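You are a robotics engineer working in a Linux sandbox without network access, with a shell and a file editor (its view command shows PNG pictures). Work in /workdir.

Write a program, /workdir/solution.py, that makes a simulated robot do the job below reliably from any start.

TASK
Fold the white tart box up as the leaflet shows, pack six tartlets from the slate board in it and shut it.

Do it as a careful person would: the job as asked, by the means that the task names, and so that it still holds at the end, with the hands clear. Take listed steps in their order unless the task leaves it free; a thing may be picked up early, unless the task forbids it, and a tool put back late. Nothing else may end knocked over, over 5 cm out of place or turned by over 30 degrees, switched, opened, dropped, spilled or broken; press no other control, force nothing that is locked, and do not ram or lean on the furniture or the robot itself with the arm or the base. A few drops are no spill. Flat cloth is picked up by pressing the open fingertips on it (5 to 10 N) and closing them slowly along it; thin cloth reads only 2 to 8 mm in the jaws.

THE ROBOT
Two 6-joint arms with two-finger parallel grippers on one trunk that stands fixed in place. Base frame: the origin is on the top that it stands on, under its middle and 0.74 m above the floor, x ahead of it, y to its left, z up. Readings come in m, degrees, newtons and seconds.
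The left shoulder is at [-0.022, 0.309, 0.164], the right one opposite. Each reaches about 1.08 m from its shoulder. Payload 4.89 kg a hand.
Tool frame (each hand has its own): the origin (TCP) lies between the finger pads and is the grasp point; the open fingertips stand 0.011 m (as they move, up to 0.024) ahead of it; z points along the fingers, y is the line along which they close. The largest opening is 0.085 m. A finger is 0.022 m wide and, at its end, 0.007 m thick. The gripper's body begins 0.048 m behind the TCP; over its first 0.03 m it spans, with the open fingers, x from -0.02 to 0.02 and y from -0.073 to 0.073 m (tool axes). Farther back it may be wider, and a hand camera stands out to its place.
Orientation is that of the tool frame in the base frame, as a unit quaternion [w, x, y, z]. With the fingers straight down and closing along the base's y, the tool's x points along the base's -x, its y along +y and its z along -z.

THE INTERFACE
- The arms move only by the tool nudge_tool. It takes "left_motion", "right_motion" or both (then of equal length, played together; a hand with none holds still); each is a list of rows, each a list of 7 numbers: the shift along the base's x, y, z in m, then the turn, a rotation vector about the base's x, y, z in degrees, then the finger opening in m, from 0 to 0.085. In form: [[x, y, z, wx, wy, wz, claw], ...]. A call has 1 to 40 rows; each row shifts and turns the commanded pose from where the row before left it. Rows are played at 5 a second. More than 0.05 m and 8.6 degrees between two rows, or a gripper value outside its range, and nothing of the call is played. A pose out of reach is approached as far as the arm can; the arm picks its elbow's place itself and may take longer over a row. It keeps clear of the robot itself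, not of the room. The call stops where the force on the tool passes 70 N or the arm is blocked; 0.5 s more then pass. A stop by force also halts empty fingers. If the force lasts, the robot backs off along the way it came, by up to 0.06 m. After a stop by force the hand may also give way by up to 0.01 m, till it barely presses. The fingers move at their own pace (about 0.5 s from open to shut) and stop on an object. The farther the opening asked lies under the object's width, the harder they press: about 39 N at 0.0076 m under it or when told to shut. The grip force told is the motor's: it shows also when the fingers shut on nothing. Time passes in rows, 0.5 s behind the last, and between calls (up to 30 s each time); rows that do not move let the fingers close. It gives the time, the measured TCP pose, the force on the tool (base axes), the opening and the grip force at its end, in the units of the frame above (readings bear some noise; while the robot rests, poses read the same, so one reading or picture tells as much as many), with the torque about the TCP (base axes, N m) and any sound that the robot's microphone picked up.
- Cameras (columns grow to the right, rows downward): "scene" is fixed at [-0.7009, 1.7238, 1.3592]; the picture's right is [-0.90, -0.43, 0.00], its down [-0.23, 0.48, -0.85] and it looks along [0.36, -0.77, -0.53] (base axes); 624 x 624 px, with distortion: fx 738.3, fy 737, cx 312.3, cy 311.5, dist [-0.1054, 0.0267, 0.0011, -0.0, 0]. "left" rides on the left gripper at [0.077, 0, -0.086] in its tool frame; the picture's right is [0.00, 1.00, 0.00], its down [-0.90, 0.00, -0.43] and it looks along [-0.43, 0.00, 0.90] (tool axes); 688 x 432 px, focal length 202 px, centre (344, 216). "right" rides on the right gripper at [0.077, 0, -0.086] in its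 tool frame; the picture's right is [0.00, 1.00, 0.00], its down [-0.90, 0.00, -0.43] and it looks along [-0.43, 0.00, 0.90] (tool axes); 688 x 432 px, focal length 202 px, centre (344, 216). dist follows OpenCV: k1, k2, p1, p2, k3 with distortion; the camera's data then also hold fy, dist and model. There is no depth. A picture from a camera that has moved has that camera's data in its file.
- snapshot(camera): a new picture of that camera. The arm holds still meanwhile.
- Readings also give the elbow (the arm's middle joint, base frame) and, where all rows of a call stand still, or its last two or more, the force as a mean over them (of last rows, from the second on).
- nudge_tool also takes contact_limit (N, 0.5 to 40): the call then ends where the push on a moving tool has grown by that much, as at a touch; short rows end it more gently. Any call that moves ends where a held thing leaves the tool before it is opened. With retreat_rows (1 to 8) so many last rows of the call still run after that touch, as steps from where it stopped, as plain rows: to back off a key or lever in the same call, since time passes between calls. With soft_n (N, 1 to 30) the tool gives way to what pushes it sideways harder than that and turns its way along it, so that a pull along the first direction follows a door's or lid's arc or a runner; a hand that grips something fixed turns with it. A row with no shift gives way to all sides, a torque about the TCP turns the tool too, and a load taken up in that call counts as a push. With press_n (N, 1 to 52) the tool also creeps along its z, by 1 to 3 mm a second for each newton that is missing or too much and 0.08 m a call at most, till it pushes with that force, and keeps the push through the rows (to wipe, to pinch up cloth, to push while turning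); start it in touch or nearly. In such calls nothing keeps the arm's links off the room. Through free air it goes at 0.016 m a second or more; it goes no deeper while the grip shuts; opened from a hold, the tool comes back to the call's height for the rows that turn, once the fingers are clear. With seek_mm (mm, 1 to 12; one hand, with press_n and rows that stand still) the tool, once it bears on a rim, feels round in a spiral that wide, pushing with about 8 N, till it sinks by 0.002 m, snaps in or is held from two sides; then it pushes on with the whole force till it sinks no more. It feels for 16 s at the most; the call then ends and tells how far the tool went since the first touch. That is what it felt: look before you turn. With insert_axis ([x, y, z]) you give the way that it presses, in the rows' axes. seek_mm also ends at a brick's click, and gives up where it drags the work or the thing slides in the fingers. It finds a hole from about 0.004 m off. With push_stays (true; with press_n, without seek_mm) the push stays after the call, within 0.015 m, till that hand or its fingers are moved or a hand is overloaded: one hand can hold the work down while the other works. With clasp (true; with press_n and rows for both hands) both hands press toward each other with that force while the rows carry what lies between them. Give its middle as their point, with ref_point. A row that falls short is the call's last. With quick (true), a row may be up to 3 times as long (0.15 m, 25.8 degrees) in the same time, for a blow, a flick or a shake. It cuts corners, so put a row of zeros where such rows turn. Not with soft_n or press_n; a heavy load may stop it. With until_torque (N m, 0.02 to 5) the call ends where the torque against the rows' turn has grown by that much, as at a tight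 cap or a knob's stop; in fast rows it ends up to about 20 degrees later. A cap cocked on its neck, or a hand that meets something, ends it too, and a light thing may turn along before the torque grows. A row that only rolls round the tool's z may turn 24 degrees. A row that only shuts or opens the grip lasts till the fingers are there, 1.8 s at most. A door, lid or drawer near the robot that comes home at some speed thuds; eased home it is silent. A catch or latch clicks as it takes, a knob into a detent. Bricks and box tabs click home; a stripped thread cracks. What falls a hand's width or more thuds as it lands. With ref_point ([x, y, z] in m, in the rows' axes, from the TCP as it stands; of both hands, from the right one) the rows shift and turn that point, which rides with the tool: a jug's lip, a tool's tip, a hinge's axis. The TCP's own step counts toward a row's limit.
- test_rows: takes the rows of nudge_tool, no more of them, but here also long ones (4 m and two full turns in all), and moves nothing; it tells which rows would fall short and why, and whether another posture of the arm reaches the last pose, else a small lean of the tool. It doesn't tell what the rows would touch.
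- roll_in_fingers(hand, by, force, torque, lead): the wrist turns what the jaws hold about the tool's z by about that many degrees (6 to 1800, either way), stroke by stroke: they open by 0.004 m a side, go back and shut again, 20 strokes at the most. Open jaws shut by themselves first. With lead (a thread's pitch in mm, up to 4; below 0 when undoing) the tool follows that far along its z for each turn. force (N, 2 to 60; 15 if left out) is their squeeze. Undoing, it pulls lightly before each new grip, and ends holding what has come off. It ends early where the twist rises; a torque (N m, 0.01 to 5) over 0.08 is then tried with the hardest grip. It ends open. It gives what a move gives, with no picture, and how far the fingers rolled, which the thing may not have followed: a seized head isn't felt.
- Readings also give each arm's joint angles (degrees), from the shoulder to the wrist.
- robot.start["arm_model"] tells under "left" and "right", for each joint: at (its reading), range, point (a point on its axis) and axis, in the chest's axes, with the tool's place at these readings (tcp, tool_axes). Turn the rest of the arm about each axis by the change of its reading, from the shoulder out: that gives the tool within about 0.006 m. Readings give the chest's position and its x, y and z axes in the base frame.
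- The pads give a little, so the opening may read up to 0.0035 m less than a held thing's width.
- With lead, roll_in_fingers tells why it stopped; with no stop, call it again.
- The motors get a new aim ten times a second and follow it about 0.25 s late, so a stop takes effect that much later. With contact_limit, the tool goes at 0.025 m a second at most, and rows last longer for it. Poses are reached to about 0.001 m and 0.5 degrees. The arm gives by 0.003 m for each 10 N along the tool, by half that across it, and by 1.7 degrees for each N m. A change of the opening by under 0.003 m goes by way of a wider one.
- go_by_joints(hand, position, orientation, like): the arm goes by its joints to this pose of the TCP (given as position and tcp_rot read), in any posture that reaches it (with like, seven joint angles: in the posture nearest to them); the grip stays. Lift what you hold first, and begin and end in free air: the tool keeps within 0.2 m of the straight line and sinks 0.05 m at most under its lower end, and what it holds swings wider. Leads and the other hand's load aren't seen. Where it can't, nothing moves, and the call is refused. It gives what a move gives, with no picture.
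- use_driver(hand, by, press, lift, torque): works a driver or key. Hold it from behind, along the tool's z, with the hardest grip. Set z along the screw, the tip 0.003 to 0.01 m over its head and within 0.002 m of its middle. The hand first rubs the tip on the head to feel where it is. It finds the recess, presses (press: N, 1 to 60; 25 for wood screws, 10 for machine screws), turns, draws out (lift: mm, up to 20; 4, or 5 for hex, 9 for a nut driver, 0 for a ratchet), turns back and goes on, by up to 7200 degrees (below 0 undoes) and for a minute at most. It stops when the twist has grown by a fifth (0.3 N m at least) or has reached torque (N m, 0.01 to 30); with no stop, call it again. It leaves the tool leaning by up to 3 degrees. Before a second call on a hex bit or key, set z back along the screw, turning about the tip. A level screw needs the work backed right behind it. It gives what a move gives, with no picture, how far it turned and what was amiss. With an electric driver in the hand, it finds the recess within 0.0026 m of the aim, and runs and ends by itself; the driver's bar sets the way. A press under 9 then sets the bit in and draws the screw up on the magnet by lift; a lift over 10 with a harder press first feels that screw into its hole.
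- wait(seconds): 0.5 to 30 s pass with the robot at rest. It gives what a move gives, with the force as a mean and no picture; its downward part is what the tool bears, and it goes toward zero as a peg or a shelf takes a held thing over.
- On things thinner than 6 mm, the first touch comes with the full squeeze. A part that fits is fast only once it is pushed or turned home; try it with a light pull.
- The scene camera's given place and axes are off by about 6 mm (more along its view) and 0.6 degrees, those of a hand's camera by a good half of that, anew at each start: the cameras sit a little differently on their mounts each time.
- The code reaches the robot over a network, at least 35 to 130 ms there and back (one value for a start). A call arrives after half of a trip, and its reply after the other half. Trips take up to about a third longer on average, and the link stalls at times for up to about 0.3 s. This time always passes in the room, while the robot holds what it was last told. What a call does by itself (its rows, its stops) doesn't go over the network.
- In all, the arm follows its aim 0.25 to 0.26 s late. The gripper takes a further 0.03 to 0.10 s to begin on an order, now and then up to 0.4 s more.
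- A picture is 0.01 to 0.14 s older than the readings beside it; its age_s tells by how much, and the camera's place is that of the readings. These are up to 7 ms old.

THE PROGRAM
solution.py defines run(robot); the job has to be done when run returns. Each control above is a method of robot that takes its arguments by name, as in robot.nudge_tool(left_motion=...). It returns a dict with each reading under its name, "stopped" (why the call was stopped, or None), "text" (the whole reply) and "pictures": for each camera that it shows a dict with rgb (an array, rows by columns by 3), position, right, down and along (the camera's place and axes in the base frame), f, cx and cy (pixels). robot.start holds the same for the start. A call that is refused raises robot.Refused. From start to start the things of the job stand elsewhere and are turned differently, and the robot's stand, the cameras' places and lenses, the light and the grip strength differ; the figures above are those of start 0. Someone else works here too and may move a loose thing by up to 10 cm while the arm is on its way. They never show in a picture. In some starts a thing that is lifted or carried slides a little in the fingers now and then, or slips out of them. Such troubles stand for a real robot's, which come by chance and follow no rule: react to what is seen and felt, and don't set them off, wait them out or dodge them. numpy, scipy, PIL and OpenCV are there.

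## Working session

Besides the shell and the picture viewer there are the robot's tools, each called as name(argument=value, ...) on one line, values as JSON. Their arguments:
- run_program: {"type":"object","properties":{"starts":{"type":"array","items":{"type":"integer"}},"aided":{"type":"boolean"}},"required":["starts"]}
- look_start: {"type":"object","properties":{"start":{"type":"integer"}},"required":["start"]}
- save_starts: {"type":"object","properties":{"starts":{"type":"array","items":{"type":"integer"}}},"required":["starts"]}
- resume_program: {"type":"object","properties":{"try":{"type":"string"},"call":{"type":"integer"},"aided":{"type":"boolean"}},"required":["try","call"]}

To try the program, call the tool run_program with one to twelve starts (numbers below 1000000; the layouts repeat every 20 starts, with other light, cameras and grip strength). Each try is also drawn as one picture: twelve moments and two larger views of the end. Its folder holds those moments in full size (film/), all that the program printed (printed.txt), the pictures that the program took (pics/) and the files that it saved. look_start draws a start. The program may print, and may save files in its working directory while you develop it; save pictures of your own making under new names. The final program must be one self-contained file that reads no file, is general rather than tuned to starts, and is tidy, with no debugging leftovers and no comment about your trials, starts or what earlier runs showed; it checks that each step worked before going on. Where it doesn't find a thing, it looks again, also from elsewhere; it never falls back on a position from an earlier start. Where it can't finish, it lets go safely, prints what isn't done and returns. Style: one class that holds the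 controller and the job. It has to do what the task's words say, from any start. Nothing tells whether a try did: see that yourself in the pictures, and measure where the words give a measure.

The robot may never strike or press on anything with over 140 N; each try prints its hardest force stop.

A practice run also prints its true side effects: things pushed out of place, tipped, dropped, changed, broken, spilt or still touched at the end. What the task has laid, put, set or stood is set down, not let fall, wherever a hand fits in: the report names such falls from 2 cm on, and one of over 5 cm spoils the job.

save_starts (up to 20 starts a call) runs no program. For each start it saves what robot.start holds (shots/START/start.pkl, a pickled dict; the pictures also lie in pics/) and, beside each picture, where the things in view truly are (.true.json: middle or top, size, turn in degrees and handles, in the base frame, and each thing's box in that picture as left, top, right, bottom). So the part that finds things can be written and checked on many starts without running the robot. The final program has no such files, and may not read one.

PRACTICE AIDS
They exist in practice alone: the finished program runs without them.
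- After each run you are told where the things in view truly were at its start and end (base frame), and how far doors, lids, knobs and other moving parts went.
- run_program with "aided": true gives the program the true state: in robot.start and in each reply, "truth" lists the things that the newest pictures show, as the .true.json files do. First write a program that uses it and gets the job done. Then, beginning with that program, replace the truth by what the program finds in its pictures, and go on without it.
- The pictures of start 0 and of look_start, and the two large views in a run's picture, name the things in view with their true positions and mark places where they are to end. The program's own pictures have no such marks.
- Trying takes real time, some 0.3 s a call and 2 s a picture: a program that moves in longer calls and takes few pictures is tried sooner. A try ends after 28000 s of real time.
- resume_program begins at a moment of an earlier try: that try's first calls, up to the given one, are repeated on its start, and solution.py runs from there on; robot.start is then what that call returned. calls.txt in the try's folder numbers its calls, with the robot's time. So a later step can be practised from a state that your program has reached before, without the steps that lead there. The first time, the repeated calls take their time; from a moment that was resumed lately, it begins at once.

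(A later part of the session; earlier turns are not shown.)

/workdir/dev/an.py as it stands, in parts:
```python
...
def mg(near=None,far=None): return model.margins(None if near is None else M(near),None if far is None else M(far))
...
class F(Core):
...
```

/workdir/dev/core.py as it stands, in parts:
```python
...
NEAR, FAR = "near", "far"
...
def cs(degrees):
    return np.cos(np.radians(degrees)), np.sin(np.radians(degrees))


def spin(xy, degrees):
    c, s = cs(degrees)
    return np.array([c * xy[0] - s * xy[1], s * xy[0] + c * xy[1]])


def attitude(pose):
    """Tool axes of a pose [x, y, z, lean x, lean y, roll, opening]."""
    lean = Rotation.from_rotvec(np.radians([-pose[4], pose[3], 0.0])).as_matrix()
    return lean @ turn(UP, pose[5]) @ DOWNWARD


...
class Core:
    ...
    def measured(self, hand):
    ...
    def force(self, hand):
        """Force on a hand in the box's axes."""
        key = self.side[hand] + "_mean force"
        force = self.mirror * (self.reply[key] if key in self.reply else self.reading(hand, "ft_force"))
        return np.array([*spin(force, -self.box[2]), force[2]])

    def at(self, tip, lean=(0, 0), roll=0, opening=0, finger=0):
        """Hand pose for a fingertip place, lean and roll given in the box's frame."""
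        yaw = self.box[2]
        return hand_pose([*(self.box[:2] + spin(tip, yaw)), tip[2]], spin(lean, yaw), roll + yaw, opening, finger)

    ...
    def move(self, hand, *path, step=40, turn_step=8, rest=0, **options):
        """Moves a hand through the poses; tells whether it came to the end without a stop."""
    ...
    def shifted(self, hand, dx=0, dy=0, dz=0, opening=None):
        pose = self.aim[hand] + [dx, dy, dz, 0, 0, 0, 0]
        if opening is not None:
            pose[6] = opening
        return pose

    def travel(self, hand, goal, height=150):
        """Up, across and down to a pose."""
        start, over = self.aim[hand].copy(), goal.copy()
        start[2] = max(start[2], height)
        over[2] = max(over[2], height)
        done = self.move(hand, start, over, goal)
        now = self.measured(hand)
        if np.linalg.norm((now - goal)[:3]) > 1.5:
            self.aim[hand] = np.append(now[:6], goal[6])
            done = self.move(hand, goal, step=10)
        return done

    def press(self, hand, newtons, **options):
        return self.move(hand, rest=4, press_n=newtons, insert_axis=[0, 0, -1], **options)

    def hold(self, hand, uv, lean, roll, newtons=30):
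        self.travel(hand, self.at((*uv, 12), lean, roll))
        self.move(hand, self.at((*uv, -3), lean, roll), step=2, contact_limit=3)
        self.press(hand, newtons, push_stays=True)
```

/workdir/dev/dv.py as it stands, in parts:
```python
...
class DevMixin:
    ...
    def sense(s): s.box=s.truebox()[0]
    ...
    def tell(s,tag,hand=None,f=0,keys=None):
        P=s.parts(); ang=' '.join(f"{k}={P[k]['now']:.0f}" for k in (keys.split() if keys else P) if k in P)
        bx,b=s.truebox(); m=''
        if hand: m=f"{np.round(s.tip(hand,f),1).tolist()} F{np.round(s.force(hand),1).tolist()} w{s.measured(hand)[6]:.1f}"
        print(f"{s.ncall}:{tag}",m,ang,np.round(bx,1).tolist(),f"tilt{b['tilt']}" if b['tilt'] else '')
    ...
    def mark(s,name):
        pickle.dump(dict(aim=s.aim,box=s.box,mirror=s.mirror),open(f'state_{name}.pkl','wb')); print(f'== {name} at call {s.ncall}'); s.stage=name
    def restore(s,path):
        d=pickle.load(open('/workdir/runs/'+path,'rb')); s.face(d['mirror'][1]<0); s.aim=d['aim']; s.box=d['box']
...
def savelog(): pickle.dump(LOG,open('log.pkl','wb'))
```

```bash
cd /workdir; cat dev/model.py; echo ------; cat dev/an.py; echo ------; cat dev/lib.py
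```

```text
from lib import *
RANGE=np.array([[-170,170],[-95,112],[2,164],[-66,273],[-170,170],[-175,175]],float)
MIR=np.diag([1.,-1,1])
def ik(side,p,R,flip=1):
    """side +1 left, -1 right. returns q (6, deg), key points dict or None"""
    if side<0: p=MIR@p; R=MIR@R@MIR
    b=np.array([0.06,0.42,0.164]); a=R[:,2]; w=p-0.242*a; d=w-b; rho=np.hypot(d[0],d[1])
    if rho<0.135: return None
    phi=np.arctan2(d[1],d[0])+np.arcsin(0.134/rho)
    f=np.array([np.cos(phi),np.sin(phi),0]); n=np.array([-f[1],f[0],0])
    e=np.cross(a,n)
    if np.linalg.norm(e)<1e-6: return None
    e=flip*unit(e); w1=w-0.1*e
    r,h=(w1-b)@f,w1[2]-b[2]; L=np.hypot(r,h)
    c3=(L*L-0.425**2-0.392**2)/(2*0.425*0.392)
    if abs(c3)>1: return None
    q3=np.arccos(c3); q2=np.arctan2(r,h)-np.arctan2(0.392*np.sin(q3),0.425+0.392*np.cos(q3))
    q4=np.degrees(q2+q3-np.arctan2(e@f,e[2]))+90; q4=(q4+76)%360-76
    q5=180-np.degrees(np.arctan2(a@np.cross(n,e),a@n)); q5=(q5+180)%360-180
    q6=np.degrees(np.arctan2(-R[:,0]@np.cross(-a,e),-R[:,0]@e))
    q=np.array([-np.degrees(phi),np.degrees(q2),np.degrees(q3),q4,q5,q6])
    S=b-0.138*n; E=S+0.425*(np.sin(q2)*f+np.cos(q2)*EZ)
    caps=[(b*[1,1,0]+[0,0,0.03],b+[0,0,0.02],0.07),(b,S-0.01*n,0.06),(S,E,0.055),(E-0.01*n,E+0.131*n,0.06),
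          (E+0.131*n,w1+0.127*n,0.042),(w1+0.145*n,w1,0.042),(w1-0.015*e,w,0.042),(w-0.015*a,p-0.11*a,0.04)]
    if side<0: caps=[(MIR@x,MIR@y,r) for x,y,r in caps]
    return q,caps
def handcaps(p,R,w):
    t=tipdepth(w); T=lambda x,y,z: p+R@np.array([x,y,z])
    out=[]
    ky=0.054+0.015*w/0.085; kz=-0.067-0.018*(w/0.085)**1.3
    for s in(1,-1):
        out+=[(T(0,s*(w/2+0.004),t-0.009),T(0,s*(w/2+0.006),t-0.04),0.0095),(T(0,s*(w/2+0.021),t-0.052),T(0,s*(ky-0.004),kz),0.013)]
    out+=[(T(0,0,-0.07),T(0,0,-0.1),0.03),(T(0.083,0,-0.1),T(0.04,0,-0.12),0.018),(T(-0.04,0,-0.095),T(-0.04,0,-0.115),0.018)]
    return out
def spheres(caps):
    P=[];Rr=[];I=[]
    for i,(x,y,r) in enumerate(caps):
        k=max(2,int(np.linalg.norm(y-x)/(0.7*r))+2)
        P.append(np.linspace(x,y,k));Rr+= [r]*k; I+=[i]*k
    return np.vstack(P),np.array(Rr),np.array(I)
def gap(A,B):
    D=np.linalg.norm(A[0][:,None]-B[0][None],axis=2)-A[1][:,None]-B[1][None]
    i,j=np.unravel_index(D.argmin(),D.shape); return D[i,j],A[2][i],B[2][j]
def mastgap(S):
    P,r,I=S; rr=np.hypot(P[:,0],P[:,1])
    g1=np.hypot(np.maximum(rr-0.06,0),np.maximum(P[:,2]-0.105,0))-r
    g2=rr-0.03-r
    g=np.minimum(g1,g2); i=g.argmin(); return g[i],I[i]
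def leafgap(S,xl=0.284):
    P,r,I=S; n=unit([-0.91,0,0.42]); d=P-[xl,0,0]; up=d@unit([0.42,0,0.91])
    g=np.hypot(np.maximum(d@n,0),np.maximum(up-0.29,0))+np.minimum(d@n,0)*(up<0.29)-r; i=g.argmin(); return g[i],I[i]
def margins(near=None,far=None):
    out={};SS={}
    for nm,s,pose in(('N',1,near),('F',-1,far)):
        if pose is None: continue
        res=ik(s,pose[0],pose[1])
        if res is None: out[nm]='NOIK'; continue
        q,caps=res; hc=handcaps(*pose[:3]); SS[nm]=spheres(caps+hc)
        own=gap(spheres(caps[5:]+hc),spheres(caps[:3])); m=mastgap(SS[nm]); l=leafgap(SS[nm])
        lim=np.minimum(q-RANGE[:,0],RANGE[:,1]-q)
        out[nm]=f"q{np.round(q).astype(int).tolist()}{'!' if lim.min()<3 else ''} own {own[0]*1e3:.0f}({own[1]+5},{own[2]}) mast {m[0]*1e3:.0f}({m[1]}) leaf {l[0]*1e3:.0f}({l[1]})"
    if len(SS)==2: g=gap(SS['N'],SS['F']); out['NF']=f"{g[0]*1e3:.0f}({g[1]},{g[2]})"
    return ' '.join(f'{k}:{v}' for k,v in out.items())
def bp(c,yaw):
    B=rot(EZ,yaw); c=np.array([*c,0.])
    def wp(tip,R,w,f=0):
        Rw=B@R; return (c+B@(np.array(tip,float)/1000)-Rw@np.array([0,f*w/2,tipdepth(w)]),Rw,w)
    return wp
------
import sys; sys.path.insert(0,'/workdir/dev')
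from core import *; import model, pickle
def M(p): return (p[:3]/1000,attitude(p),p[6]/1000)
def mg(near=None,far=None): return model.margins(None if near is None else M(near),None if far is None else M(far))
if __name__=='__main__':
    L=pickle.load(open(sys.argv[1]+'/log.pkl','rb')); calls=[int(a) for a in sys.argv[2:]]
    for st,n,h,part,other,box in L:
        if n in calls:
            for i in sorted({len(part)//3,2*len(part)//3,len(part)-1}):
                p=part[i]; print(n,i,h,np.round(p).astype(int).tolist(),mg(p,other) if h==NEAR else mg(other,p))
import card
def sph(hand,p):
    res=model.ik(1 if hand==NEAR else -1,*M(p)[:2])
    if res is None: return None
    q,caps=res; hc=model.handcaps(*M(p)); S=model.spheres(caps+hc)
    lim=np.minimum(q-model.RANGE[:,0],model.RANGE[:,1]-q); lim[2]+=5
    own=model.gap(model.spheres(caps[5:]+hc),model.spheres(caps[:3]))[0]*1e3
    return S,dict(own=own-26,mast=model.mastgap(S)[0]*1e3,leaf=model.leafgap(S)[0]*1e3+8,lim=(lim.min()-3)*2,wr=(min(abs(q[4]),180-abs(q[4]))-15)*2)
class F(Core):
    def __init__(s,box): s.box=np.array(box,float)
def best(hand,make,leans,rolls,others=(),extra=None,top=3,cap=25):
    res=[]
    O=[sph(FAR if hand==NEAR else NEAR,o)[0] for o in others]
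    for l in leans:
        for r in rolls:
            worst={}
            for i,p in enumerate(make(l,r)):
                x=sph(hand,p)
                if x is None: worst={'ik':-999}; break
                S,m=x
                if O: m['NF']=min(model.gap(S,o)[0]*1e3 for o in O)-8
                if extra and min(m.values())>-10: m.update(extra(i,p))
                for k,v in m.items(): worst[k]=min(worst.get(k,999),v)
                if min(worst.values())<-25: break
            res.append((min(min(worst.values()),cap)-0.05*np.hypot(*l),l,r,{k:round(v) for k,v in worst.items() if v<40}))
    res.sort(key=lambda x:-x[0]); return [(l,r,m) for _,l,r,m in res[:top]]
LEANS=[(a,b) for a in range(-30,31,10) for b in range(-30,31,10) if np.hypot(a,b)<37]
def earpath(s,sg,end,l,roll,z):
    out=[]
    for deg in(-25,20,60,100,145):
        c,si=cs(deg); along=np.array([-sg*si,end*c]); back=np.array([sg*c,end*si]); b=spin(back,-roll)
        half=1.5+abs(b[0])*11+abs(b[1])*11
        out.append(s.at((*(np.array([106.5*sg,78.2*end])+along*32+back*half),z),l,roll))
    return out
ROLLS={NEAR:(45,0,-45,-90,-135,-180),FAR:(-45,0,45,90,135,180)}
def holder(s,hand,others,uvs,C,top=2):
    res=[]
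    for uv in uvs:
        for l,r,m in best(hand,lambda l,r:[s.at((*uv,3),l,r)],LEANS,ROLLS[hand],others,extra=lambda i,p:{'card':card.handgap(p,C)[0]*2},top=1):
            res.append((min(list(m.values())+[25])-0.05*np.hypot(*l),uv,l,r,m))
    res.sort(key=lambda x:-x[0]); return [x[1:] for x in res[:top]]
------
import numpy as np, pickle, json, time
from scipy.spatial.transform import Rotation as Rot
from PIL import Image
np.set_printoptions(precision=4, suppress=True, linewidth=160)

def unit(v):
    v=np.asarray(v,float); return v/np.linalg.norm(v)
def rot(axis,deg):
    return Rot.from_rotvec(unit(axis)*np.radians(deg)).as_matrix()
def frame(z,y):
    z=unit(z); y=np.asarray(y,float); y=unit(y-z*(y@z)); return np.column_stack([np.cross(y,z),y,z])
def frame_zx(z,x):
    z=unit(z); x=np.asarray(x,float); x=unit(x-z*(x@z)); return np.column_stack([x,np.cross(z,x),z])
def q2R(q): return Rot.from_quat([q[1],q[2],q[3],q[0]]).as_matrix()
def R2q(R):
    q=Rot.from_matrix(R).as_quat(); return [float(q[3]),float(q[0]),float(q[1]),float(q[2])]

class Dev:
    def __init__(s,robot):
        s.r=robot; s.last=robot.start; s.cmd={}; s.grip={}; s.n=0
        for h in('left','right'):
            s.cmd[h]=s.pose(h); s.grip[h]=min(0.085,max(0,s.last[h+'_grip_width']))
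    def pose(s,h):
        return np.array(s.last[h+'_position'],float), q2R(s.last[h+'_tcp_rot'])
    def show(s,tag=''):
        r=s.last
        print(f"[{tag}] t={r.get('time_s')} stopped={r.get('stopped')}")
        for h in('left','right'):
            if h+'_position' in r:
                print('   ',h,r[h+'_position'],'F',r.get(h+'_ft_force'),'w',r.get(h+'_grip_width'),'gf',r.get(h+'_gripper_force'),'q',r.get(h+'_joint angles'))
    def rows(s,h,wps,step=0.04,ang=7.5):
        p,R=s.cmd[h]; g=s.grip[h]; out=[]
        for wp in wps:
            p2,R2,g2=wp[:3]
            p2=p if p2 is None else np.asarray(p2,float); R2=R if R2 is None else R2; g2=g if g2 is None else g2
            w=np.degrees(Rot.from_matrix(R2@R.T).as_rotvec()); d=p2-p
            n=wp[3] if len(wp)>3 else 1
            n=max(n,int(np.ceil(np.linalg.norm(d)/step)),int(np.ceil(np.linalg.norm(w)/ang)))
            for k in range(n): out.append([*map(float,d/n),*map(float,w/n),float(g+(g2-g)*(k+1)/n)])
            p,R,g=p2,R2,g2
        return out,(p,R),g
    def move(s,h,wps,step=0.04,ang=7.5,**kw):
        rows,end,g=s.rows(h,wps,step,ang)
        for i in range(0,len(rows),40):
            s.last=s.r.nudge_tool(**{h+'_motion':rows[i:i+40]},**kw); s.n+=1
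            if s.last['stopped']:
                s.cmd[h]=s.pose(h); s.grip[h]=g; return s.last
        s.cmd[h]=end; s.grip[h]=g
        return s.last
    def joints(s,h,p,R,like=None):
        kw={} if like is None else {'like':[float(v) for v in like]}
        s.last=s.r.go_by_joints(hand=h,position=[float(v) for v in p],orientation=R2q(R),**kw); s.n+=1
        s.cmd[h]=s.pose(h); return s.last
    def snap(s,cam,name=None):
        r=s.r.snapshot(camera=cam); s.n+=1
        pic=r['pictures'][cam]
        if name:
            Image.fromarray(pic['rgb']).save(name+'.png')
            pickle.dump(r,open(name+'.pkl','wb'))
        return r

import cv2
def project(pic,P):
    d=np.asarray(P,float)-pic['position']
    x=d@pic['right'];y=d@pic['down'];z=d@pic['along']
    z=np.maximum(z,1e-4); x=x/z;y=y/z
    if 'dist' in pic:
        k1,k2,p1,p2,k3=pic['dist']; r2=x*x+y*y; k=1+k1*r2+k2*r2*r2+k3*r2**3
        x,y=x*k+2*p1*x*y+p2*(r2+2*x*x), y*k+p1*(r2+2*y*y)+2*p2*x*y
    return np.stack([pic['cx']+pic['f']*x,pic['cy']+pic.get('fy',pic['f'])*y],-1)
def ortho(pic,c,yaw,ur,vr,z=0.003,res=0.0005):
    u=np.arange(ur[0],ur[1],res); v=np.arange(vr[1],vr[0],-res)
    U,V=np.meshgrid(u,v); cy,sy=np.cos(np.radians(yaw)),np.sin(np.radians(yaw))
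    P=np.stack([c[0]+cy*U-sy*V,c[1]+sy*U+cy*V,np.full_like(U,z)],-1)
    m=project(pic,P).astype(np.float32)-0.5
    return cv2.remap(pic['rgb'],m[...,0],m[...,1],cv2.INTER_CUBIC)

SHORT={'right side':'RS','left side':'LS','right front ear':'RF','left front ear':'LF','right back ear':'RB','left back ear':'LB','front wall':'FW','wall top':'WT','inner wall':'IW','back wall':'BW','lid':'LID','lid flap':'FL','left lid wing':'LW','right lid wing':'RW'}
def tstr(r):
    o=[]
    for t in r.get('truth',[]):
        n=t['name']
        if n=='white tart box': o.insert(0,f"box{t['centre']} yaw{t['yaw']} tilt{t['tilt']}")
        elif 'now' in t: o.append(f"{SHORT.get(n[15:],n)}={t['now']:.0f}")
    return o[0]+' '+' '.join(sorted(o[1:])) if o else ''
def boxpose(r):
    b=[t for t in r['truth'] if t['name']=='white tart box'][0]
    return np.array([*b['centre'][:2],0.]), b['yaw']
def say(d,tag,h=None):
    r=d.last; s=f"[{tag}] t={r.get('time_s')}"
    if r.get('stopped'): s+=f" STOP({r['stopped'][:60]})"
    for hh in ([h] if h else ('left','right')):
        if hh+'_position' in r: s+=f" {hh[0]}:{r[hh+'_position']} F{r.get(hh+'_ft_force')} w{r.get(hh+'_grip_width')}"
    for k in r:
        if 'sound' in k or 'heard' in k or 'micro' in k: s+=f' {k}:{r[k]}'
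    print(s,'|',tstr(r))

def tipdepth(w): return float(np.interp(w,[0,0.02,0.04,0.06,0.085],[0.024,0.0242,0.0225,0.019,0.011]))

EU,EV,EZ=np.eye(3)
def lean(y,*tilts):
    """hand pointing down with its y along the given box direction, then its top leaned toward each (direction, deg)"""
    R=frame(-EZ,y)
    for dvec,deg in tilts: R=rot(np.cross(EZ,dvec),deg)@R
    return R
class BoxDev(Dev):
    def setbox(s,c=None,yaw=None):
        if c is None: c,yaw=boxpose(s.last)
        s.c=np.array([c[0],c[1],0.]); s.B=rot([0,0,1],yaw)
    def wp(s,tip,R,w,f=0,n=1):
        Rw=s.B@R
        return (s.c+s.B@(np.array(tip,float)/1000)-Rw@np.array([0,f*w/2,tipdepth(w)]),Rw,w,n)
    def tip(s,h,f=0):
        p,R=s.pose(h); w=s.last[h+'_grip_width']
        return np.round(s.B.T@(p+R@np.array([0,f*w/2,tipdepth(w)])-s.c)*1000,1)
    def tell(s,tag,h,f=0,keys=None):
        r=s.last; F=r.get(h+'_mean force',r.get(h+'_ft_force')); F=np.round(s.B.T@F,1)
        ts=tstr(r).split(); ang=[x for x in ts if '=' in x and (keys is None or x.split('=')[0] in keys)]
        extra=[l for l in r['text'].split('\n') if not l.startswith(('left','right','time_s','chest','head pan'))]
        b=[t for t in r['truth'] if t['name']=='white tart box'][0]
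        print(f"{s.n}:{tag}",s.tip(h,f),'F',F,'w',r[h+'_grip_width'],' '.join(ang),b['centre'],b['yaw'],b['tilt'],' | '.join(e[:70] for e in extra))
    def sync(s,h): s.cmd[h]=s.pose(h)
    def hold(s,h,uv,R,N=25):
        s.move(h,[s.wp((*uv,70),R,0),s.wp((*uv,10),R,0)])
        s.move(h,[s.wp((*uv,-5),R,0,n=8)],contact_limit=3)
        s.move(h,[(None,None,0,4)],press_n=N,push_stays=True,insert_axis=[0,0,-1]); s.sync(h)
STILL=(None,None,None,3)
def sheet(files,out='/tmp/a.png',cols=2,scale=1.0):
    ims=[Image.open(f).convert('RGB') for f in files]
    w=max(i.width for i in ims);h=max(i.height for i in ims)
    W=Image.new('RGB',(w*cols,h*((len(ims)+cols-1)//cols)))
    for i,im in enumerate(ims): W.paste(im,((i%cols)*w,(i//cols)*h))
    W.resize((int(W.width*scale),int(W.height*scale)),Image.LANCZOS).save(out)
```

View /workdir/start0/pics/000_scene.png

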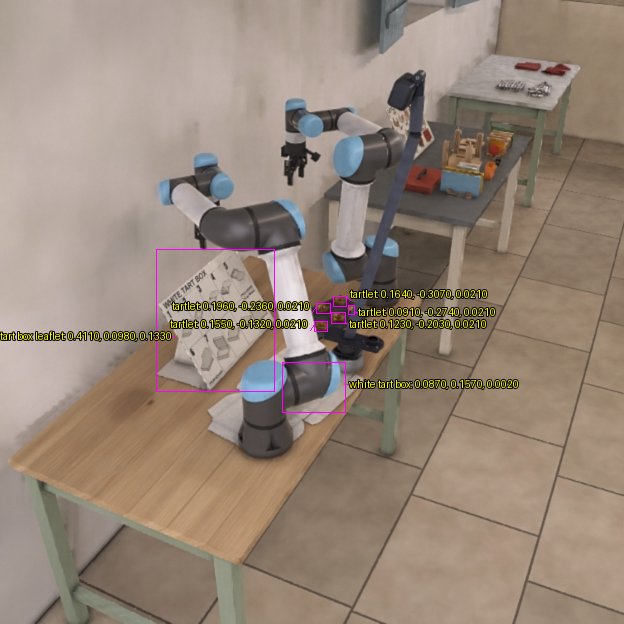

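```bash
cd /workdir; cat runs/022_start13/printed.txt; ls runs/022_start13 runs/022_start13/film shots/0 shots/0/pics; cat shots/0/pics/000_scene.true.json | head -c 5000
```

```text
10:edge dz-0.6 r40.7 [162.3, 9.8, 0.1] F[10.2, 1.8, 3.2] w0.0 RS=-0 [105.6, 196.0, -9.0] 
a-0.0 ov2.6 F[10, 3] | a6.7 ov2.7 F[11, -1] | a11.5 ov2.4 F[12, -1] | a15.4 ov1.8 F[15, -1] | a21.6 ov1.6 F[14, 0] | a25.9 ov1.5 F[15, 2] | a30.4 ov1.5 F[16, 4] | a36.0 ov1.6 F[13, 5]
a14.2 ov11.0 F[0, 4] | a16.0 ov7.3 F[1, 0] | a23.6 ov6.8 F[3, 0] | a31.3 ov6.8 F[6, 0] | a40.0 ov6.6 F[9, 2] | a49.7 ov7.8 F[7, 1] | a57.4 ov9.1 F[5, 1] | a66.5 ov10.9 F[5, 1] | a79.5 ov13.5 F[3, 1]
29:top [94.7, 10.0, 21.3] F[2.5, -0.0, 7.7] w0.0 RS=137 FW=0 WT=-0 IW=-0 RB=-4 RF=-4 LF=0 BW=0 LS=0 RW=0 [104.0, 196.8, -8.6] 
30:free [137.9, 10.6, 69.2] F[-0.8, -0.3, 0.6] w0.0 FW=0 WT=-0 RS=79 IW=-0 RF=-1 RB=-1 LF=0 LS=0 BW=0 [104.0, 197.0, -8.6] 
31:later [138.0, 10.5, 69.1] F[-0.1, 0.1, -0.1] w0.0 FW=0 WT=-0 RS=79 IW=-0 RF=-1 RB=-1 LF=0 LS=0 BW=0 [104.2, 197.0, -8.6] 
44:edge dz-1.4 r36.4 [-161.9, -21.1, 0.3] F[-5.9, 1.9, 4.0] w0.0 LS=0 [105.2, 197.2, -8.4] 
   !! miss 49 near 12
   !! miss 50 near 13
   !! miss 51 near 13
   !! miss 52 near 13
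a0.0 ov2.4 F[-6, 4] | a3.9 ov2.6 F[-8, -1] | a7.8 ov2.4 F[-10, -2] | a11.8 ov2.3 F[-11, -1] | a15.2 ov1.8 F[-10, -2] | a18.2 ov1.4 F[-12, -1] | a23.1 ov1.1 F[-17, 2] | a27.4 ov1.2 F[-16, 2]
a8.0 ov6.1 F[1, 1] | a8.0 ov2.3 F[0, 0] | a8.0 ov-4.3 F[0, 0] | a8.0 ov-11.7 F[0, 0] | a8.0 ov-16.0 F[1, 0] | a8.0 ov-18.9 F[0, 0] | a8.0 ov-22.3 F[0, -1] | a8.0 ov-23.4 F[1, 0] | a8.0 ov-24.7 F[1, 0]
63:top [-100.1, -22.1, 20.2] F[-0.1, -0.0, 0.1] w0.0 LS=8 FW=0 WT=-0 LF=0 RF=-1 IW=-0 RS=79 LB=0 BW=0 RB=-1 [107.0, 198.0, -8.6] 
64:free [-144.7, -21.6, 70.0] F[0.1, -1.1, -0.5] w0.0 FW=0 WT=-0 LS=8 RF=-1 IW=-0 RS=79 LF=0 LB=0 BW=0 RB=-1 [107.0, 198.0, -8.6] 
65:later [-144.8, -21.7, 69.9] F[0.1, 0.1, 0.1] w0.0 FW=0 WT=-0 LS=8 RF=-1 IW=-0 RS=79 LF=0 LB=0 BW=0 RB=-1 [107.0, 198.0, -8.6] 
runs/022_start13:
calls.txt
film
film.png
printed.txt
solution.py

runs/022_start13/film:
00_43s.png
01_56s.png
02_62s.png
03_74s.png
04_79s.png
05_102s.png
06_107s.png
07_122s.png
08_128s.png
09_144s.png
10_154s.png
11_164s.png

shots/0:
pics
start.pkl

shots/0/pics:
000_left.json
000_left.png
000_left.true.json
000_right.json
000_right.png
000_right.true.json
000_scene.json
000_scene.png
000_scene.true.json
{"time_s": 0.0, "things": [{"name": "white tart box", "centre": [0.087, 0.157, 0.002], "size": [0.213, 0.163, 0.003], "yaw": -10.0, "tilt": 0, "foot_top_z": [0.0, 0.003], "box": [282, 362, 345, 412]}, {"name": "tartlet", "centre": [0.091, -0.274, 0.021], "size": [0.048, 0.047, 0.018], "yaw": -24.0, "tilt": 0, "foot_top_z": [0.012, 0.03], "box": [348, 305, 354, 314]}, {"name": "tartlet", "centre": [0.123, -0.203, 0.021], "size": [0.048, 0.047, 0.018], "yaw": 70.0, "tilt": 0, "foot_top_z": [0.012, 0.03], "box": [331, 312, 345, 323]}, {"name": "tartlet", "centre": [0.164, -0.307, 0.021], "size": [0.048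, 0.047, 0.018], "yaw": 23.0, "tilt": 0, "foot_top_z": [0.012, 0.03], "box": [333, 296, 346, 306]}, {"name": "tartlet", "centre": [0.196, -0.236, 0.021], "size": [0.048, 0.047, 0.018], "yaw": 117.0, "tilt": 0, "foot_top_z": [0.012, 0.03], "box": [316, 303, 330, 313]}, {"name": "tartlet", "centre": [0.155, -0.132, 0.021], "size": [0.048, 0.047, 0.018], "yaw": 164.0, "tilt": 0, "foot_top_z": [0.012, 0.03], "box": [314, 321, 327, 331]}, {"name": "tart box leaflet", "centre": [0.411, 0.098, 0.133], "size": [0.42, 0.193, 0.265], "yaw": -89.0, "tilt": 0, "foot_top_z": [0.0, 0.265], "box": [156, 249, 274, 391]}]}
```

```bash
cd /workdir; sed -n 50,72p runs/022_start13/calls.txt | cut -c1-260; python3 - <<'E'
import sys; sys.path.insert(0,'dev')
from an import *
s=F((105.2,197.2,-8.4))
for u in(-175,-168,-160,-150):
  for roll in(-180,0):
    p=s.at((u,-22,10),(-2,0),roll); print(u,roll,mg(p))
E
```

```text
50 81.4 s nudge_tool
51 82.5 s nudge_tool
52 83.7 s nudge_tool
53 91.8 s nudge_tool
54 96.0 s nudge_tool
55 101.5 s nudge_tool
56 105.1 s nudge_tool
57 105.8 s nudge_tool
58 107.0 s nudge_tool
59 108.4 s nudge_tool
60 114.5 s nudge_tool
61 115.3 s nudge_tool
62 117.2 s nudge_tool
63 118.4 s nudge_tool
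64 120.5 s nudge_tool
65 121.7 s nudge_tool
66 122.8 s nudge_tool
67 124.0 s nudge_tool
68 125.2 s nudge_tool
69 126.3 s nudge_tool
70 127.3 s nudge_tool
71 128.3 s nudge_tool
72 129.2 s nudge_tool
-175 -180 N:q[92, -20, 157, 138, 92, -97] own 41(5,0) mast 100(9) leaf 146(0)
-175 0 N:q[92, -20, 157, 138, 92, 83] own 41(5,0) mast 100(11) leaf 146(0)
-168 -180 N:q[90, -21, 158, 137, 92, -99] own 38(5,0) mast 95(9) leaf 146(0)
-168 0 N:q[90, -21, 158, 137, 92, 81] own 38(5,0) mast 95(11) leaf 146(0)
-160 -180 N:q[88, -21, 158, 137, 92, -101] own 35(5,0) mast 91(9) leaf 146(0)
-160 0 N:q[88, -21, 158, 137, 92, 79] own 35(5,0) mast 91(11) leaf 146(0)
-150 -180 N:q[85, -22, 158, 136, 92, -103] own 32(5,0) mast 86(9) leaf 146(0)
-150 0 N:q[85, -22, 158, 136, 92, 77] own 32(5,0) mast 86(11) leaf 146(0)
```

```bash
cd /workdir; python3 - <<'E'
import re
s=open('dev/core.py').read()
a=s.index('    def travel('); b=s.index('    def press(')
s=s[:a]+'''    def miss(self, hand):
        return np.linalg.norm((self.measured(hand) - self.aim[hand])[:3])

    def settle(self, hand):
        """Brings a hand that is in free air exactly to its aim."""
        goal = self.aim[hand]
        for _ in range(3):
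            if self.miss(hand) > 1.5:
                self.move(hand, rest=3)
            if self.miss(hand) <= 1.5:
                return True
            self.aim[hand] = np.append(self.measured(hand)[:6], goal[6])
            self.move(hand, goal, step=10, rest=1)
        return self.miss(hand) <= 3

    def travel(self, hand, goal, height=150):
        """Up, across and down to a pose."""
        start, over = self.aim[hand].copy(), goal.copy()
        start[2] = max(start[2], height)
        over[2] = max(over[2], height)
        start[6] = self.aim[hand][6]
        return self.move(hand, start, over) and self.settle(hand) and self.move(hand, goal, step=25, rest=1) and self.settle(hand)

'''+s[b:]
open('dev/core.py','w').write(s)
E
cat > dev/ops.py <<'E'
from dv import *
def arc(out,hinge,along,r,deg,under=0):
    c,s=cs(deg); out=np.array(out,float); e=np.array([-out[1],out[0]])
    return np.array([*((hinge+r*c+under*s)*out+np.abs(e)*along),1.5+r*s-under*c])
class J(DevMixin,Core):
    def travel(s,hand,goal,height=150):
        ok=super().travel(hand,goal,height)
        if not ok: print('   !! travel failed',s.ncall,hand,np.round(goal).tolist(),np.round(s.measured(hand)).tolist())
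        return ok
    def drag_to(s,goal,uv=(30,-30),lean=(5,-8)):
        for k in range(8):
            s.sense(); e=np.array(goal)-s.box[:2]
            if np.linalg.norm(e)<6: break
            d=e/0.8; d*=min(1,70/np.linalg.norm(d))
            roll=(np.degrees(np.arctan2(d[1],d[0]))-10)%180+10-s.box[2]
            s.travel(FAR,s.at((*uv,12),lean,roll),90); s.move(FAR,s.at((*uv,-3),lean,roll),step=2,contact_limit=3); s.press(FAR,10)
            s.move(FAR,s.shifted(FAR,*d),step=4,press_n=10,insert_axis=[0,0,-1]); s.move(FAR,s.shifted(FAR,dz=20)); s.tell(f'drag {np.round(d)}',keys='x')
    def edge(s,point,out,lean,roll):
        """Shut fingers whose tip edge on the side away from out lies at the point."""
        pose=s.at(point,lean,roll); R=attitude(pose); o=np.array([*spin(out,s.box[2]),0])
        pose[:3]+=R[:,0]*11*np.sign(R[:,0]@o); return pose
    def catch_edge(s,hand,P,R,out,k,want=10):
        s.travel(hand,P(R+7,0,2,10),120)
        dz=-2.5
        for i in range(4):
            s.move(hand,P(R+7,0,2,dz),step=3,rest=2); f=s.force(hand)[2]
            if 1<f<6: break
            dz+=(f-3)/3.5 if f>1 else -1
        r=R-3
        for i in range(6):
            s.move(hand,P(r,0,2,dz),step=1.5,rest=2); f=s.force(hand)[:2]@out
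            if abs(f-want)<2.5: break
            r-=np.clip((want-f)/2.5,-2,3)
        s.tell(f'edge dz{dz:.1f} r{r:.1f}',hand,0,k); return r+f/2.3-R,dz
    def fold_side(s,sg,top=142):
        out=np.array((sg,0)); v=10 if sg>0 else -22; roll=0 if sg>0 else -180; k='RS RF RB' if sg>0 else 'LS LF LB'
        off=0
        def P(r,deg,lam,dz=0,under=0): return s.edge(arc(out,106.5+off,v,r,deg,under)+[0,0,dz],out,(sg*lam,0),roll)
        off,dz=s.catch_edge(NEAR,P,45.2,out,k); r=37.8
        s.move(NEAR,P(r,0,2,dz),step=2)
        s.move(NEAR,*[P(r,d,min(15,2+d*0.6),dz) for d in(8,14,20,26,32,38,44)],step=2,rest=2); s.tell(f'pass1 off{off:.1f}',NEAR,0,k)
        s.move(NEAR,P(46,20,10,-2),P(50,0,8,2),step=4); s.tell('back',NEAR,0,k)
        s.move(NEAR,P(41.5,0,8,2),*[P(rr,d,10) for rr,d in((40.5,10),(39.5,20),(38,30),(37,40))],step=2.5,rest=2); s.tell('40',NEAR,0,k)
        s.move(NEAR,*[P(rr,d,10) for rr,d in((36,50),(35,60),(34,70),(33,85))],*[P(33,d,8,0,1.5) for d in(105,120,135)],P(33,top,8,0,0),step=3,rest=25); s.tell('top',NEAR,0,k)
        s.move(NEAR,*[P(36,d,8,0,1.5) for d in(130,110,90,70)],P(45,65,8,30),step=6); s.tell('free',NEAR,0,k)
    def slide(s,hand,goal,tip,lean,roll):
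        s.travel(hand,s.at(tip,lean,roll,34),110); s.move(hand,s.shifted(hand,opening=0),rest=2); s.tell('gripped',hand,0,'RS')
        start=s.box.copy(); path=[]
        for t in np.linspace(0,1,5)[1:]:
            s.box=start+(np.array(goal)-start)*t; path.append(s.at(tip,lean,roll,0))
        s.move(hand,*path,step=8,turn_step=2,rest=2); s.tell('slid',hand,0,'RS')
        s.move(hand,s.at(tip,lean,roll,30),rest=1); s.move(hand,s.at(np.add(tip,(0,0,50)),lean,roll,30),step=15); s.tell('letgo',hand,0,'RS')
    def fold_ear(s,hand,sg,end,lean,roll,z=14,top=150):
        k=('R' if sg>0 else 'L'); k=f"{k}S {k}{'F' if end<0 else 'B'}"
        R=attitude([0,0,0,*lean,roll]); rise=(46-z)/-R[2,2]
        corners=np.array([R@[x,y*(7 if h==0 else 12),-h] for x in(-11,11) for y in(-1,1) for h in(0,8,rise)])
        def P(deg,dz=0,r=32):
            c,si=cs(deg); along=np.array([-sg*si,end*c]); back=np.array([sg*c,end*si])
            depth=corners[:,:2]@back; wgt=np.exp(-(depth-depth.min())/2); touch=wgt@corners[:,:2]/wgt.sum()
            return s.at((*(np.array([106.5*sg,78.2*end])+along*(r-touch@along)+back*(1.5-depth.min())),z+dz),lean,roll)
        s.travel(hand,P(-30,45),110); s.move(hand,P(-30),step=10); s.tell('ear0',hand,0,k)
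        s.move(hand,*[P(d) for d in range(-15,91,15)],step=5,rest=2); s.tell('ear90',hand,0,k)
        s.move(hand,*[P(d) for d in np.linspace(105,top,4)],step=4,rest=15); s.tell('eartop',hand,0,k)
        s.move(hand,P(125),P(100),P(75),P(65),P(65,55),step=8); s.tell('earfree',hand,0,k)
    def park_near(s): s.travel(NEAR,np.array([30,190,380,0,0,-90,0.]),200)
    def lift(s,hand,dz=60): s.move(hand,s.shifted(hand,dz=dz),step=15)
E
cat > solution.py <<'E'
import sys; sys.path.insert(0,'/workdir/dev')
from ops import *
def run(robot):
    s=J(robot); s.restore('020_start13/state_placed.pkl')
    s.hold(FAR,(0,-52),(8,-25),90,35); s.sense()
    s.fold_side(1); s.lift(FAR); s.sense()
    s.slide(NEAR,(106,195,0),(110,10,22),(10,0),-90); s.sense(); s.mark('right')
    s.hold(FAR,(20,-52),(18,-20),45,35); s.sense()
    s.fold_side(-1); s.mark('sides'); savelog()
E
```

```text
(no output)
```

resume_program(try="020_start13", call=24, aided=true)

```text
start 13: the program ran to its end; ended at 162 s after 53 calls; force stops 0; side effects: tart box is still touched; picture: runs/023_start13/film.png
truly, at the start (base frame, m): white tart box middle [0.066, 0.167, 0.002], turned -11.0 degrees; tartlet middle [0.216, -0.138, 0.021], turned 109.0 degrees; white tart box inside top [0.066, 0.169, 0.003], turned -11.0 degrees; tartlet middle [0.231, -0.216, 0.021], turned 156.0 degrees; tartlet middle [0.155, -0.231, 0.021], turned 62.0 degrees; tartlet middle [0.078, -0.246, 0.021], turned -32.0 degrees; tartlet middle [0.063, -0.167, 0.021], turned -79.0 degrees; tartlet middle [0.14, -0.152, 0.021], turned 15.0 degrees; tart box leaflet middle [0.451, 0.106, 0.133], turned -95.0 degrees; white tart box right front ear middle [0.171, 0.037, 0.002], turned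 to -0.0 degrees (shut 90.0, open 0.0); white tart box right side middle [0.192, 0.142, 0.002], turned to 0.0 degrees (shut 90.0, open 0.0); slate board middle [0.147, -0.192, 0.006], turned -79.0 degrees; white tart box right back ear middle [0.213, 0.243, 0.002], turned to 0.0 degrees (shut 90.0, open 0.0); white tart box wall top middle [0.04, 0.04, 0.002], turned to -0.0 degrees (shut 90.0, open 0.0); white tart box inner wall middle [0.035, 0.015, 0.002], turned to 0.0 degrees (shut 90.0, open 0.0); white tart box front wall middle [0.045, 0.065, 0.002], turned to -0.0 degrees (shut 90.0, open 0.0)
truly, at the end (base frame, m): white tart box middle [0.109, 0.197, 0.002], turned -1.0 degrees; white tart box inside top [0.109, 0.198, 0.003], turned -1.0 degrees; tartlet middle [0.231, -0.216, 0.021], turned 156.0 degrees; tartlet middle [0.155, -0.231, 0.021], turned 62.0 degrees; tartlet middle [0.063, -0.167, 0.021], turned -79.0 degrees; tartlet middle [0.14, -0.152, 0.021], turned 15.0 degrees; white tart box front wall middle [0.108, 0.092, 0.002], turned to 0.1 degrees (shut 90.0, open 0.0); white tart box wall top middle [0.107, 0.066, 0.002], turned to -0.0 degrees (shut 90.0, open 0.0); white tart box left side middle [-0.002, 0.198, 0.024], turned to 79.5 degrees (shut 90.0, open 0.0); white tart box right front ear middle [0.219, 0.088, 0.023], turned to -1.2 degrees (shut 90.0, open 0.0); white tart box inner wall middle [0.107, 0.041, 0.002], turned to -0.0 degrees (shut 90.0, open 0.0); white tart box right side middle [0.22, 0.195, 0.024], turned to 78.6 degrees (shut 90.0, open 0.0); white tart box left front ear middle [-0.003, 0.091, 0.024], turned to -1.1 degrees (shut 90.0, open 0.0); white tart box left back ear middle [-0.001, 0.302, 0.023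], turned to -1.1 degrees (shut 90.0, open 0.0); white tart box back wall middle [0.11, 0.301, 0.002], turned to 0.0 degrees (shut 90.0, open 0.0); white tart box right back ear middle [0.222, 0.299, 0.023], turned to -1.2 degrees (shut 90.0, open 0.0)
truly, parts that move: white tart box right front ear turns from 90 (shut) to 0 (open) degrees: -0 at the start, -2.6 to -0 on the way, -1.2 at the end; white tart box right side turns from 90 (shut) to 0 (open) degrees: 0 at the start, 0 to 135.7 on the way, 78.6 at the end; white tart box right back ear turns from 90 (shut) to 0 (open) degrees: 0 at the start, -2.6 to 0.1 on the way, -1.2 at the end; white tart box wall top turns from 90 (shut) to 0 (open) degrees: -0 at the start, -0 to -0 on the way, -0 at the end; white tart box inner wall turns from 90 (shut) to 0 (open) degrees: 0 at the start, 0 to 0 on the way, -0 at the end; white tart box front wall turns from 90 (shut) to 0 (open) degrees: -0 at the start, -0 to 0.1 on the way, 0.1 at the end; white tart box back wall turns from 90 (shut) to 0 (open) degrees: -0 at the start, -0 to -0 on the way, 0 at the end; white tart box left side turns from 90 (shut) to 0 (open) degrees: 0.2 at the start, -0 to 137.2 on the way, 79.5 at the end
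14:edge dz-2.5 r40.4 [162.1, 9.5, 0.0] F[10.1, 1.2, 3.3] w0.0 RS=0 RF=0 RB=0 [105.6, 195.6, -8.9] 
16:pass1 off-0.4 [150.3, 11.1, 25.0] F[15.5, 4.5, 5.6] w0.0 RS=36 RF=0 RB=0 [103.0, 196.4, -8.4] 
17:back [168.0, 10.3, 2.3] F[0.3, -0.9, -0.7] w0.0 RS=15 RF=0 RB=0 [103.0, 196.4, -8.4] 
18:40 [148.2, 10.3, 25.2] F[7.9, -1.4, 0.7] w0.0 RS=42 RF=0 RB=0 [103.0, 196.4, -8.4] 
20:top [92.9, 9.9, 22.7] F[2.3, 1.2, 5.9] w0.0 RS=136 RF=-3 RB=-3 [103.2, 196.4, -8.4] 
21:free [136.6, 10.2, 71.1] F[0.5, 0.9, -0.1] w0.0 RS=79 RF=-1 RB=-1 [103.2, 196.6, -8.4] 
   !! miss 22 far 14
25:gripped [108.9, 10.2, 21.5] F[0.1, 0.0, 0.3] w3.1 RS=80 [102.4, 196.0, -8.1] 
26:slid [109.5, 9.8, 22.2] F[0.1, 0.1, -0.0] w3.1 RS=79 [105.4, 195.4, -0.3] 
28:letgo [109.2, 10.2, 72.4] F[0.3, 0.4, 0.1] w29.8 RS=79 [105.4, 195.4, -0.3] 
== right at call 28
   !! miss 29 far 14
   !! miss 30 far 14
46:edge dz-1.3 r41.0 [-161.9, -21.3, 0.2] F[-9.6, 0.0, 1.1] w0.0 LS=0 LF=0 LB=0 [105.6, 195.8, -0.4] 
48:pass1 off-0.0 [-149.8, -20.1, 24.8] F[-17.1, 3.7, 6.5] w0.0 LS=37 LF=0 LB=0 [108.8, 196.4, -0.8] 
49:back [-167.8, -21.1, 1.7] F[0.6, -0.8, -0.4] w0.0 LS=15 LF=0 LB=0 [108.8, 196.4, -0.8] 
50:40 [-149.9, -21.2, 23.6] F[-12.6, 1.7, 3.7] w0.0 LS=37 LF=0 LB=0 [108.8, 196.4, -0.8] 
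52:top [-92.3, -21.2, 21.3] F[-4.6, 0.8, 5.6] w0.0 LS=137 LF=-6 LB=-6 [109.2, 196.6, -0.8] 
53:free [-137.6, -20.6, 71.2] F[0.1, 0.3, -0.9] w0.0 LS=80 LF=-1 LB=-1 [109.2, 196.6, -0.8] 
== sides at call 53
```

```bash
cd /workdir; cat > solution.py <<'E'
import sys; sys.path.insert(0,'/workdir/dev')
from ops import *
def run(robot):
    s=J(robot); s.restore('023_start13/state_sides.pkl')
    s.lift(FAR); s.sense()
    s.hold(FAR,(70,-105),(15,-20),135,25); s.sense()
    s.fold_ear(NEAR,-1,1,(-20,-20),30,18,145); s.sense()
    s.fold_ear(NEAR,1,1,(10,-15),-60,14,145); s.mark('back'); savelog()
E
tail -n 2 runs/023_start13/calls.txt
```

```text
76 157.8 s nudge_tool
77 162.0 s nudge_tool
```

resume_program(try="023_start13", call=77, aided=true)

```text
start 13: the program ran to its end; ended at 215 s after 24 calls; force stops 0; side effects: tart box front is still touched; tart box left front ear is still touched; picture: runs/024_start13/film.png
truly, at the start (base frame, m): white tart box middle [0.066, 0.167, 0.002], turned -11.0 degrees; tartlet middle [0.216, -0.138, 0.021], turned 109.0 degrees; white tart box inside top [0.066, 0.169, 0.003], turned -11.0 degrees; tartlet middle [0.231, -0.216, 0.021], turned 156.0 degrees; tartlet middle [0.155, -0.231, 0.021], turned 62.0 degrees; tartlet middle [0.078, -0.246, 0.021], turned -32.0 degrees; tartlet middle [0.063, -0.167, 0.021], turned -79.0 degrees; tartlet middle [0.14, -0.152, 0.021], turned 15.0 degrees; tart box leaflet middle [0.451, 0.106, 0.133], turned -95.0 degrees; white tart box right front ear middle [0.171, 0.037, 0.002], turned to -0.0 degrees (shut 90.0, open 0.0); white tart box right side middle [0.192, 0.142, 0.002], turned to 0.0 degrees (shut 90.0, open 0.0); slate board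 middle [0.147, -0.192, 0.006], turned -79.0 degrees; white tart box right back ear middle [0.213, 0.243, 0.002], turned to 0.0 degrees (shut 90.0, open 0.0); white tart box wall top middle [0.04, 0.04, 0.002], turned to -0.0 degrees (shut 90.0, open 0.0); white tart box inner wall middle [0.035, 0.015, 0.002], turned to 0.0 degrees (shut 90.0, open 0.0); white tart box front wall middle [0.045, 0.065, 0.002], turned to -0.0 degrees (shut 90.0, open 0.0)
truly, at the end (base frame, m): white tart box middle [0.105, 0.183, 0.002], turned 5.0 degrees; white tart box inside top [0.105, 0.184, 0.003], turned 5.0 degrees; tartlet middle [0.231, -0.216, 0.021], turned 156.0 degrees; tartlet middle [0.155, -0.231, 0.021], turned 62.0 degrees; tartlet middle [0.063, -0.167, 0.021], turned -79.0 degrees; tartlet middle [0.14, -0.152, 0.021], turned 15.0 degrees; white tart box right front ear middle [0.225, 0.085, 0.023], turned to -1.0 degrees (shut 90.0, open 0.0); white tart box front wall middle [0.114, 0.079, 0.001], turned to 0.3 degrees (shut 90.0, open 0.0); white tart box wall top middle [0.116, 0.053, 0.001], turned to 0.5 degrees (shut 90.0, open 0.0); white tart box inner wall middle [0.118, 0.028, 0.002], turned to -0.0 degrees (shut 90.0, open 0.0); white tart box left back ear middle [0.005, 0.274, 0.025], turned to 33.8 degrees (shut 90.0, open 0.0); white tart box right side middle [0.216, 0.192, 0.024], turned to 78.7 degrees (shut 90.0, open 0.0); white tart box left lid wing middle [-0.031, 0.378, 0.002], turned to 0.1 degrees (shut 90.0, open 0.0); white tart box left side middle [-0.001, 0.174, 0.025], turned to 90.1 degrees (shut 90.0, open 0.0); white tart box back wall middle [0.096, 0.287, 0.002], turned to -1.4 degrees (shut 90.0, open 0.0); white tart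 box left front ear middle [0.017, 0.07, 0.024], turned to 19.1 degrees (shut 90.0, open 0.0)
truly, parts that move: white tart box right front ear turns from 90 (shut) to 0 (open) degrees: -0 at the start, -3.1 to -0 on the way, -1 at the end; white tart box right side turns from 90 (shut) to 0 (open) degrees: 0 at the start, 0 to 135.9 on the way, 78.7 at the end; white tart box right back ear turns from 90 (shut) to 0 (open) degrees: 0 at the start, -3.1 to 0.1 on the way, -1.1 at the end; white tart box wall top turns from 90 (shut) to 0 (open) degrees: -0 at the start, -0 to 0.6 on the way, 0.5 at the end; white tart box inner wall turns from 90 (shut) to 0 (open) degrees: 0 at the start, 0 to 0 on the way, -0 at the end; white tart box front wall turns from 90 (shut) to 0 (open) degrees: -0 at the start, -0.1 to 0.7 on the way, 0.3 at the end; white tart box back wall turns from 90 (shut) to 0 (open) degrees: -0 at the start, -3.3 to -0 on the way, -1.4 at the end; white tart box left side turns from 90 (shut) to 0 (open) degrees: 0.2 at the start, 0 to 137.2 on the way, 90.1 at the end
   !! miss 1 far 14
   !! miss 2 far 13
   !! miss 3 far 13
10:ear0 [-132.3, 101.6, 19.1] F[0.1, 0.6, -0.4] w0.0 LS=80 LB=-1 [108.2, 196.6, -0.8] 
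   !! miss 11 near 23
11:ear90 [-82.5, 115.2, 19.6] F[-3.9, 1.8, -0.2] w0.0 LS=94 LB=51 [108.6, 197.2, -1.1] 
   !! miss 12 near 26
12:eartop [-91.4, 85.9, 20.4] F[-14.1, 17.8, 9.3] w0.0 LS=94 LB=63 [106.0, 181.6, 4.7] tilt1
   !! miss 13 near 55
13:earfree [-83.1, 116.1, 19.4] F[-0.5, 0.5, -0.9] w0.0 LS=93 LB=39 [105.8, 182.0, 4.8] 
   !! miss 14 near 230
   !! miss 15 near 230
   !! miss 16 near 230
   !! miss 17 near 230
   !! miss 18 near 230
   !! miss 19 near 230
   !! miss 20 near 230
   !! travel failed 20 near [238.0, 289.0, 82.0, 11.0, -14.0, -55.0, 0.0] [18.0, 306.0, 44.0, -20.0, -20.0, 30.0, 0.0]
   !! miss 21 near 220
21:ear0 [-68.1, 137.3, 18.8] F[-0.3, -0.3, -0.2] w0.0 RS=79 [105.4, 182.4, 4.6] 
   !! miss 22 near 220
22:ear90 [-130.6, 139.1, 18.0] F[-0.3, -0.3, 0.0] w0.0 RS=79 [105.0, 182.4, 4.7] 
   !! miss 23 near 221
23:eartop [-139.8, 99.9, 18.7] F[0.1, -0.1, -0.0] w0.0 RS=79 [105.0, 182.6, 4.7] 
   !! miss 24 near 221
24:earfree [-126.7, 152.5, 73.9] F[-0.1, 0.1, -0.2] w0.0 RS=79 [105.0, 182.6, 4.7] 
== back at call 24
```

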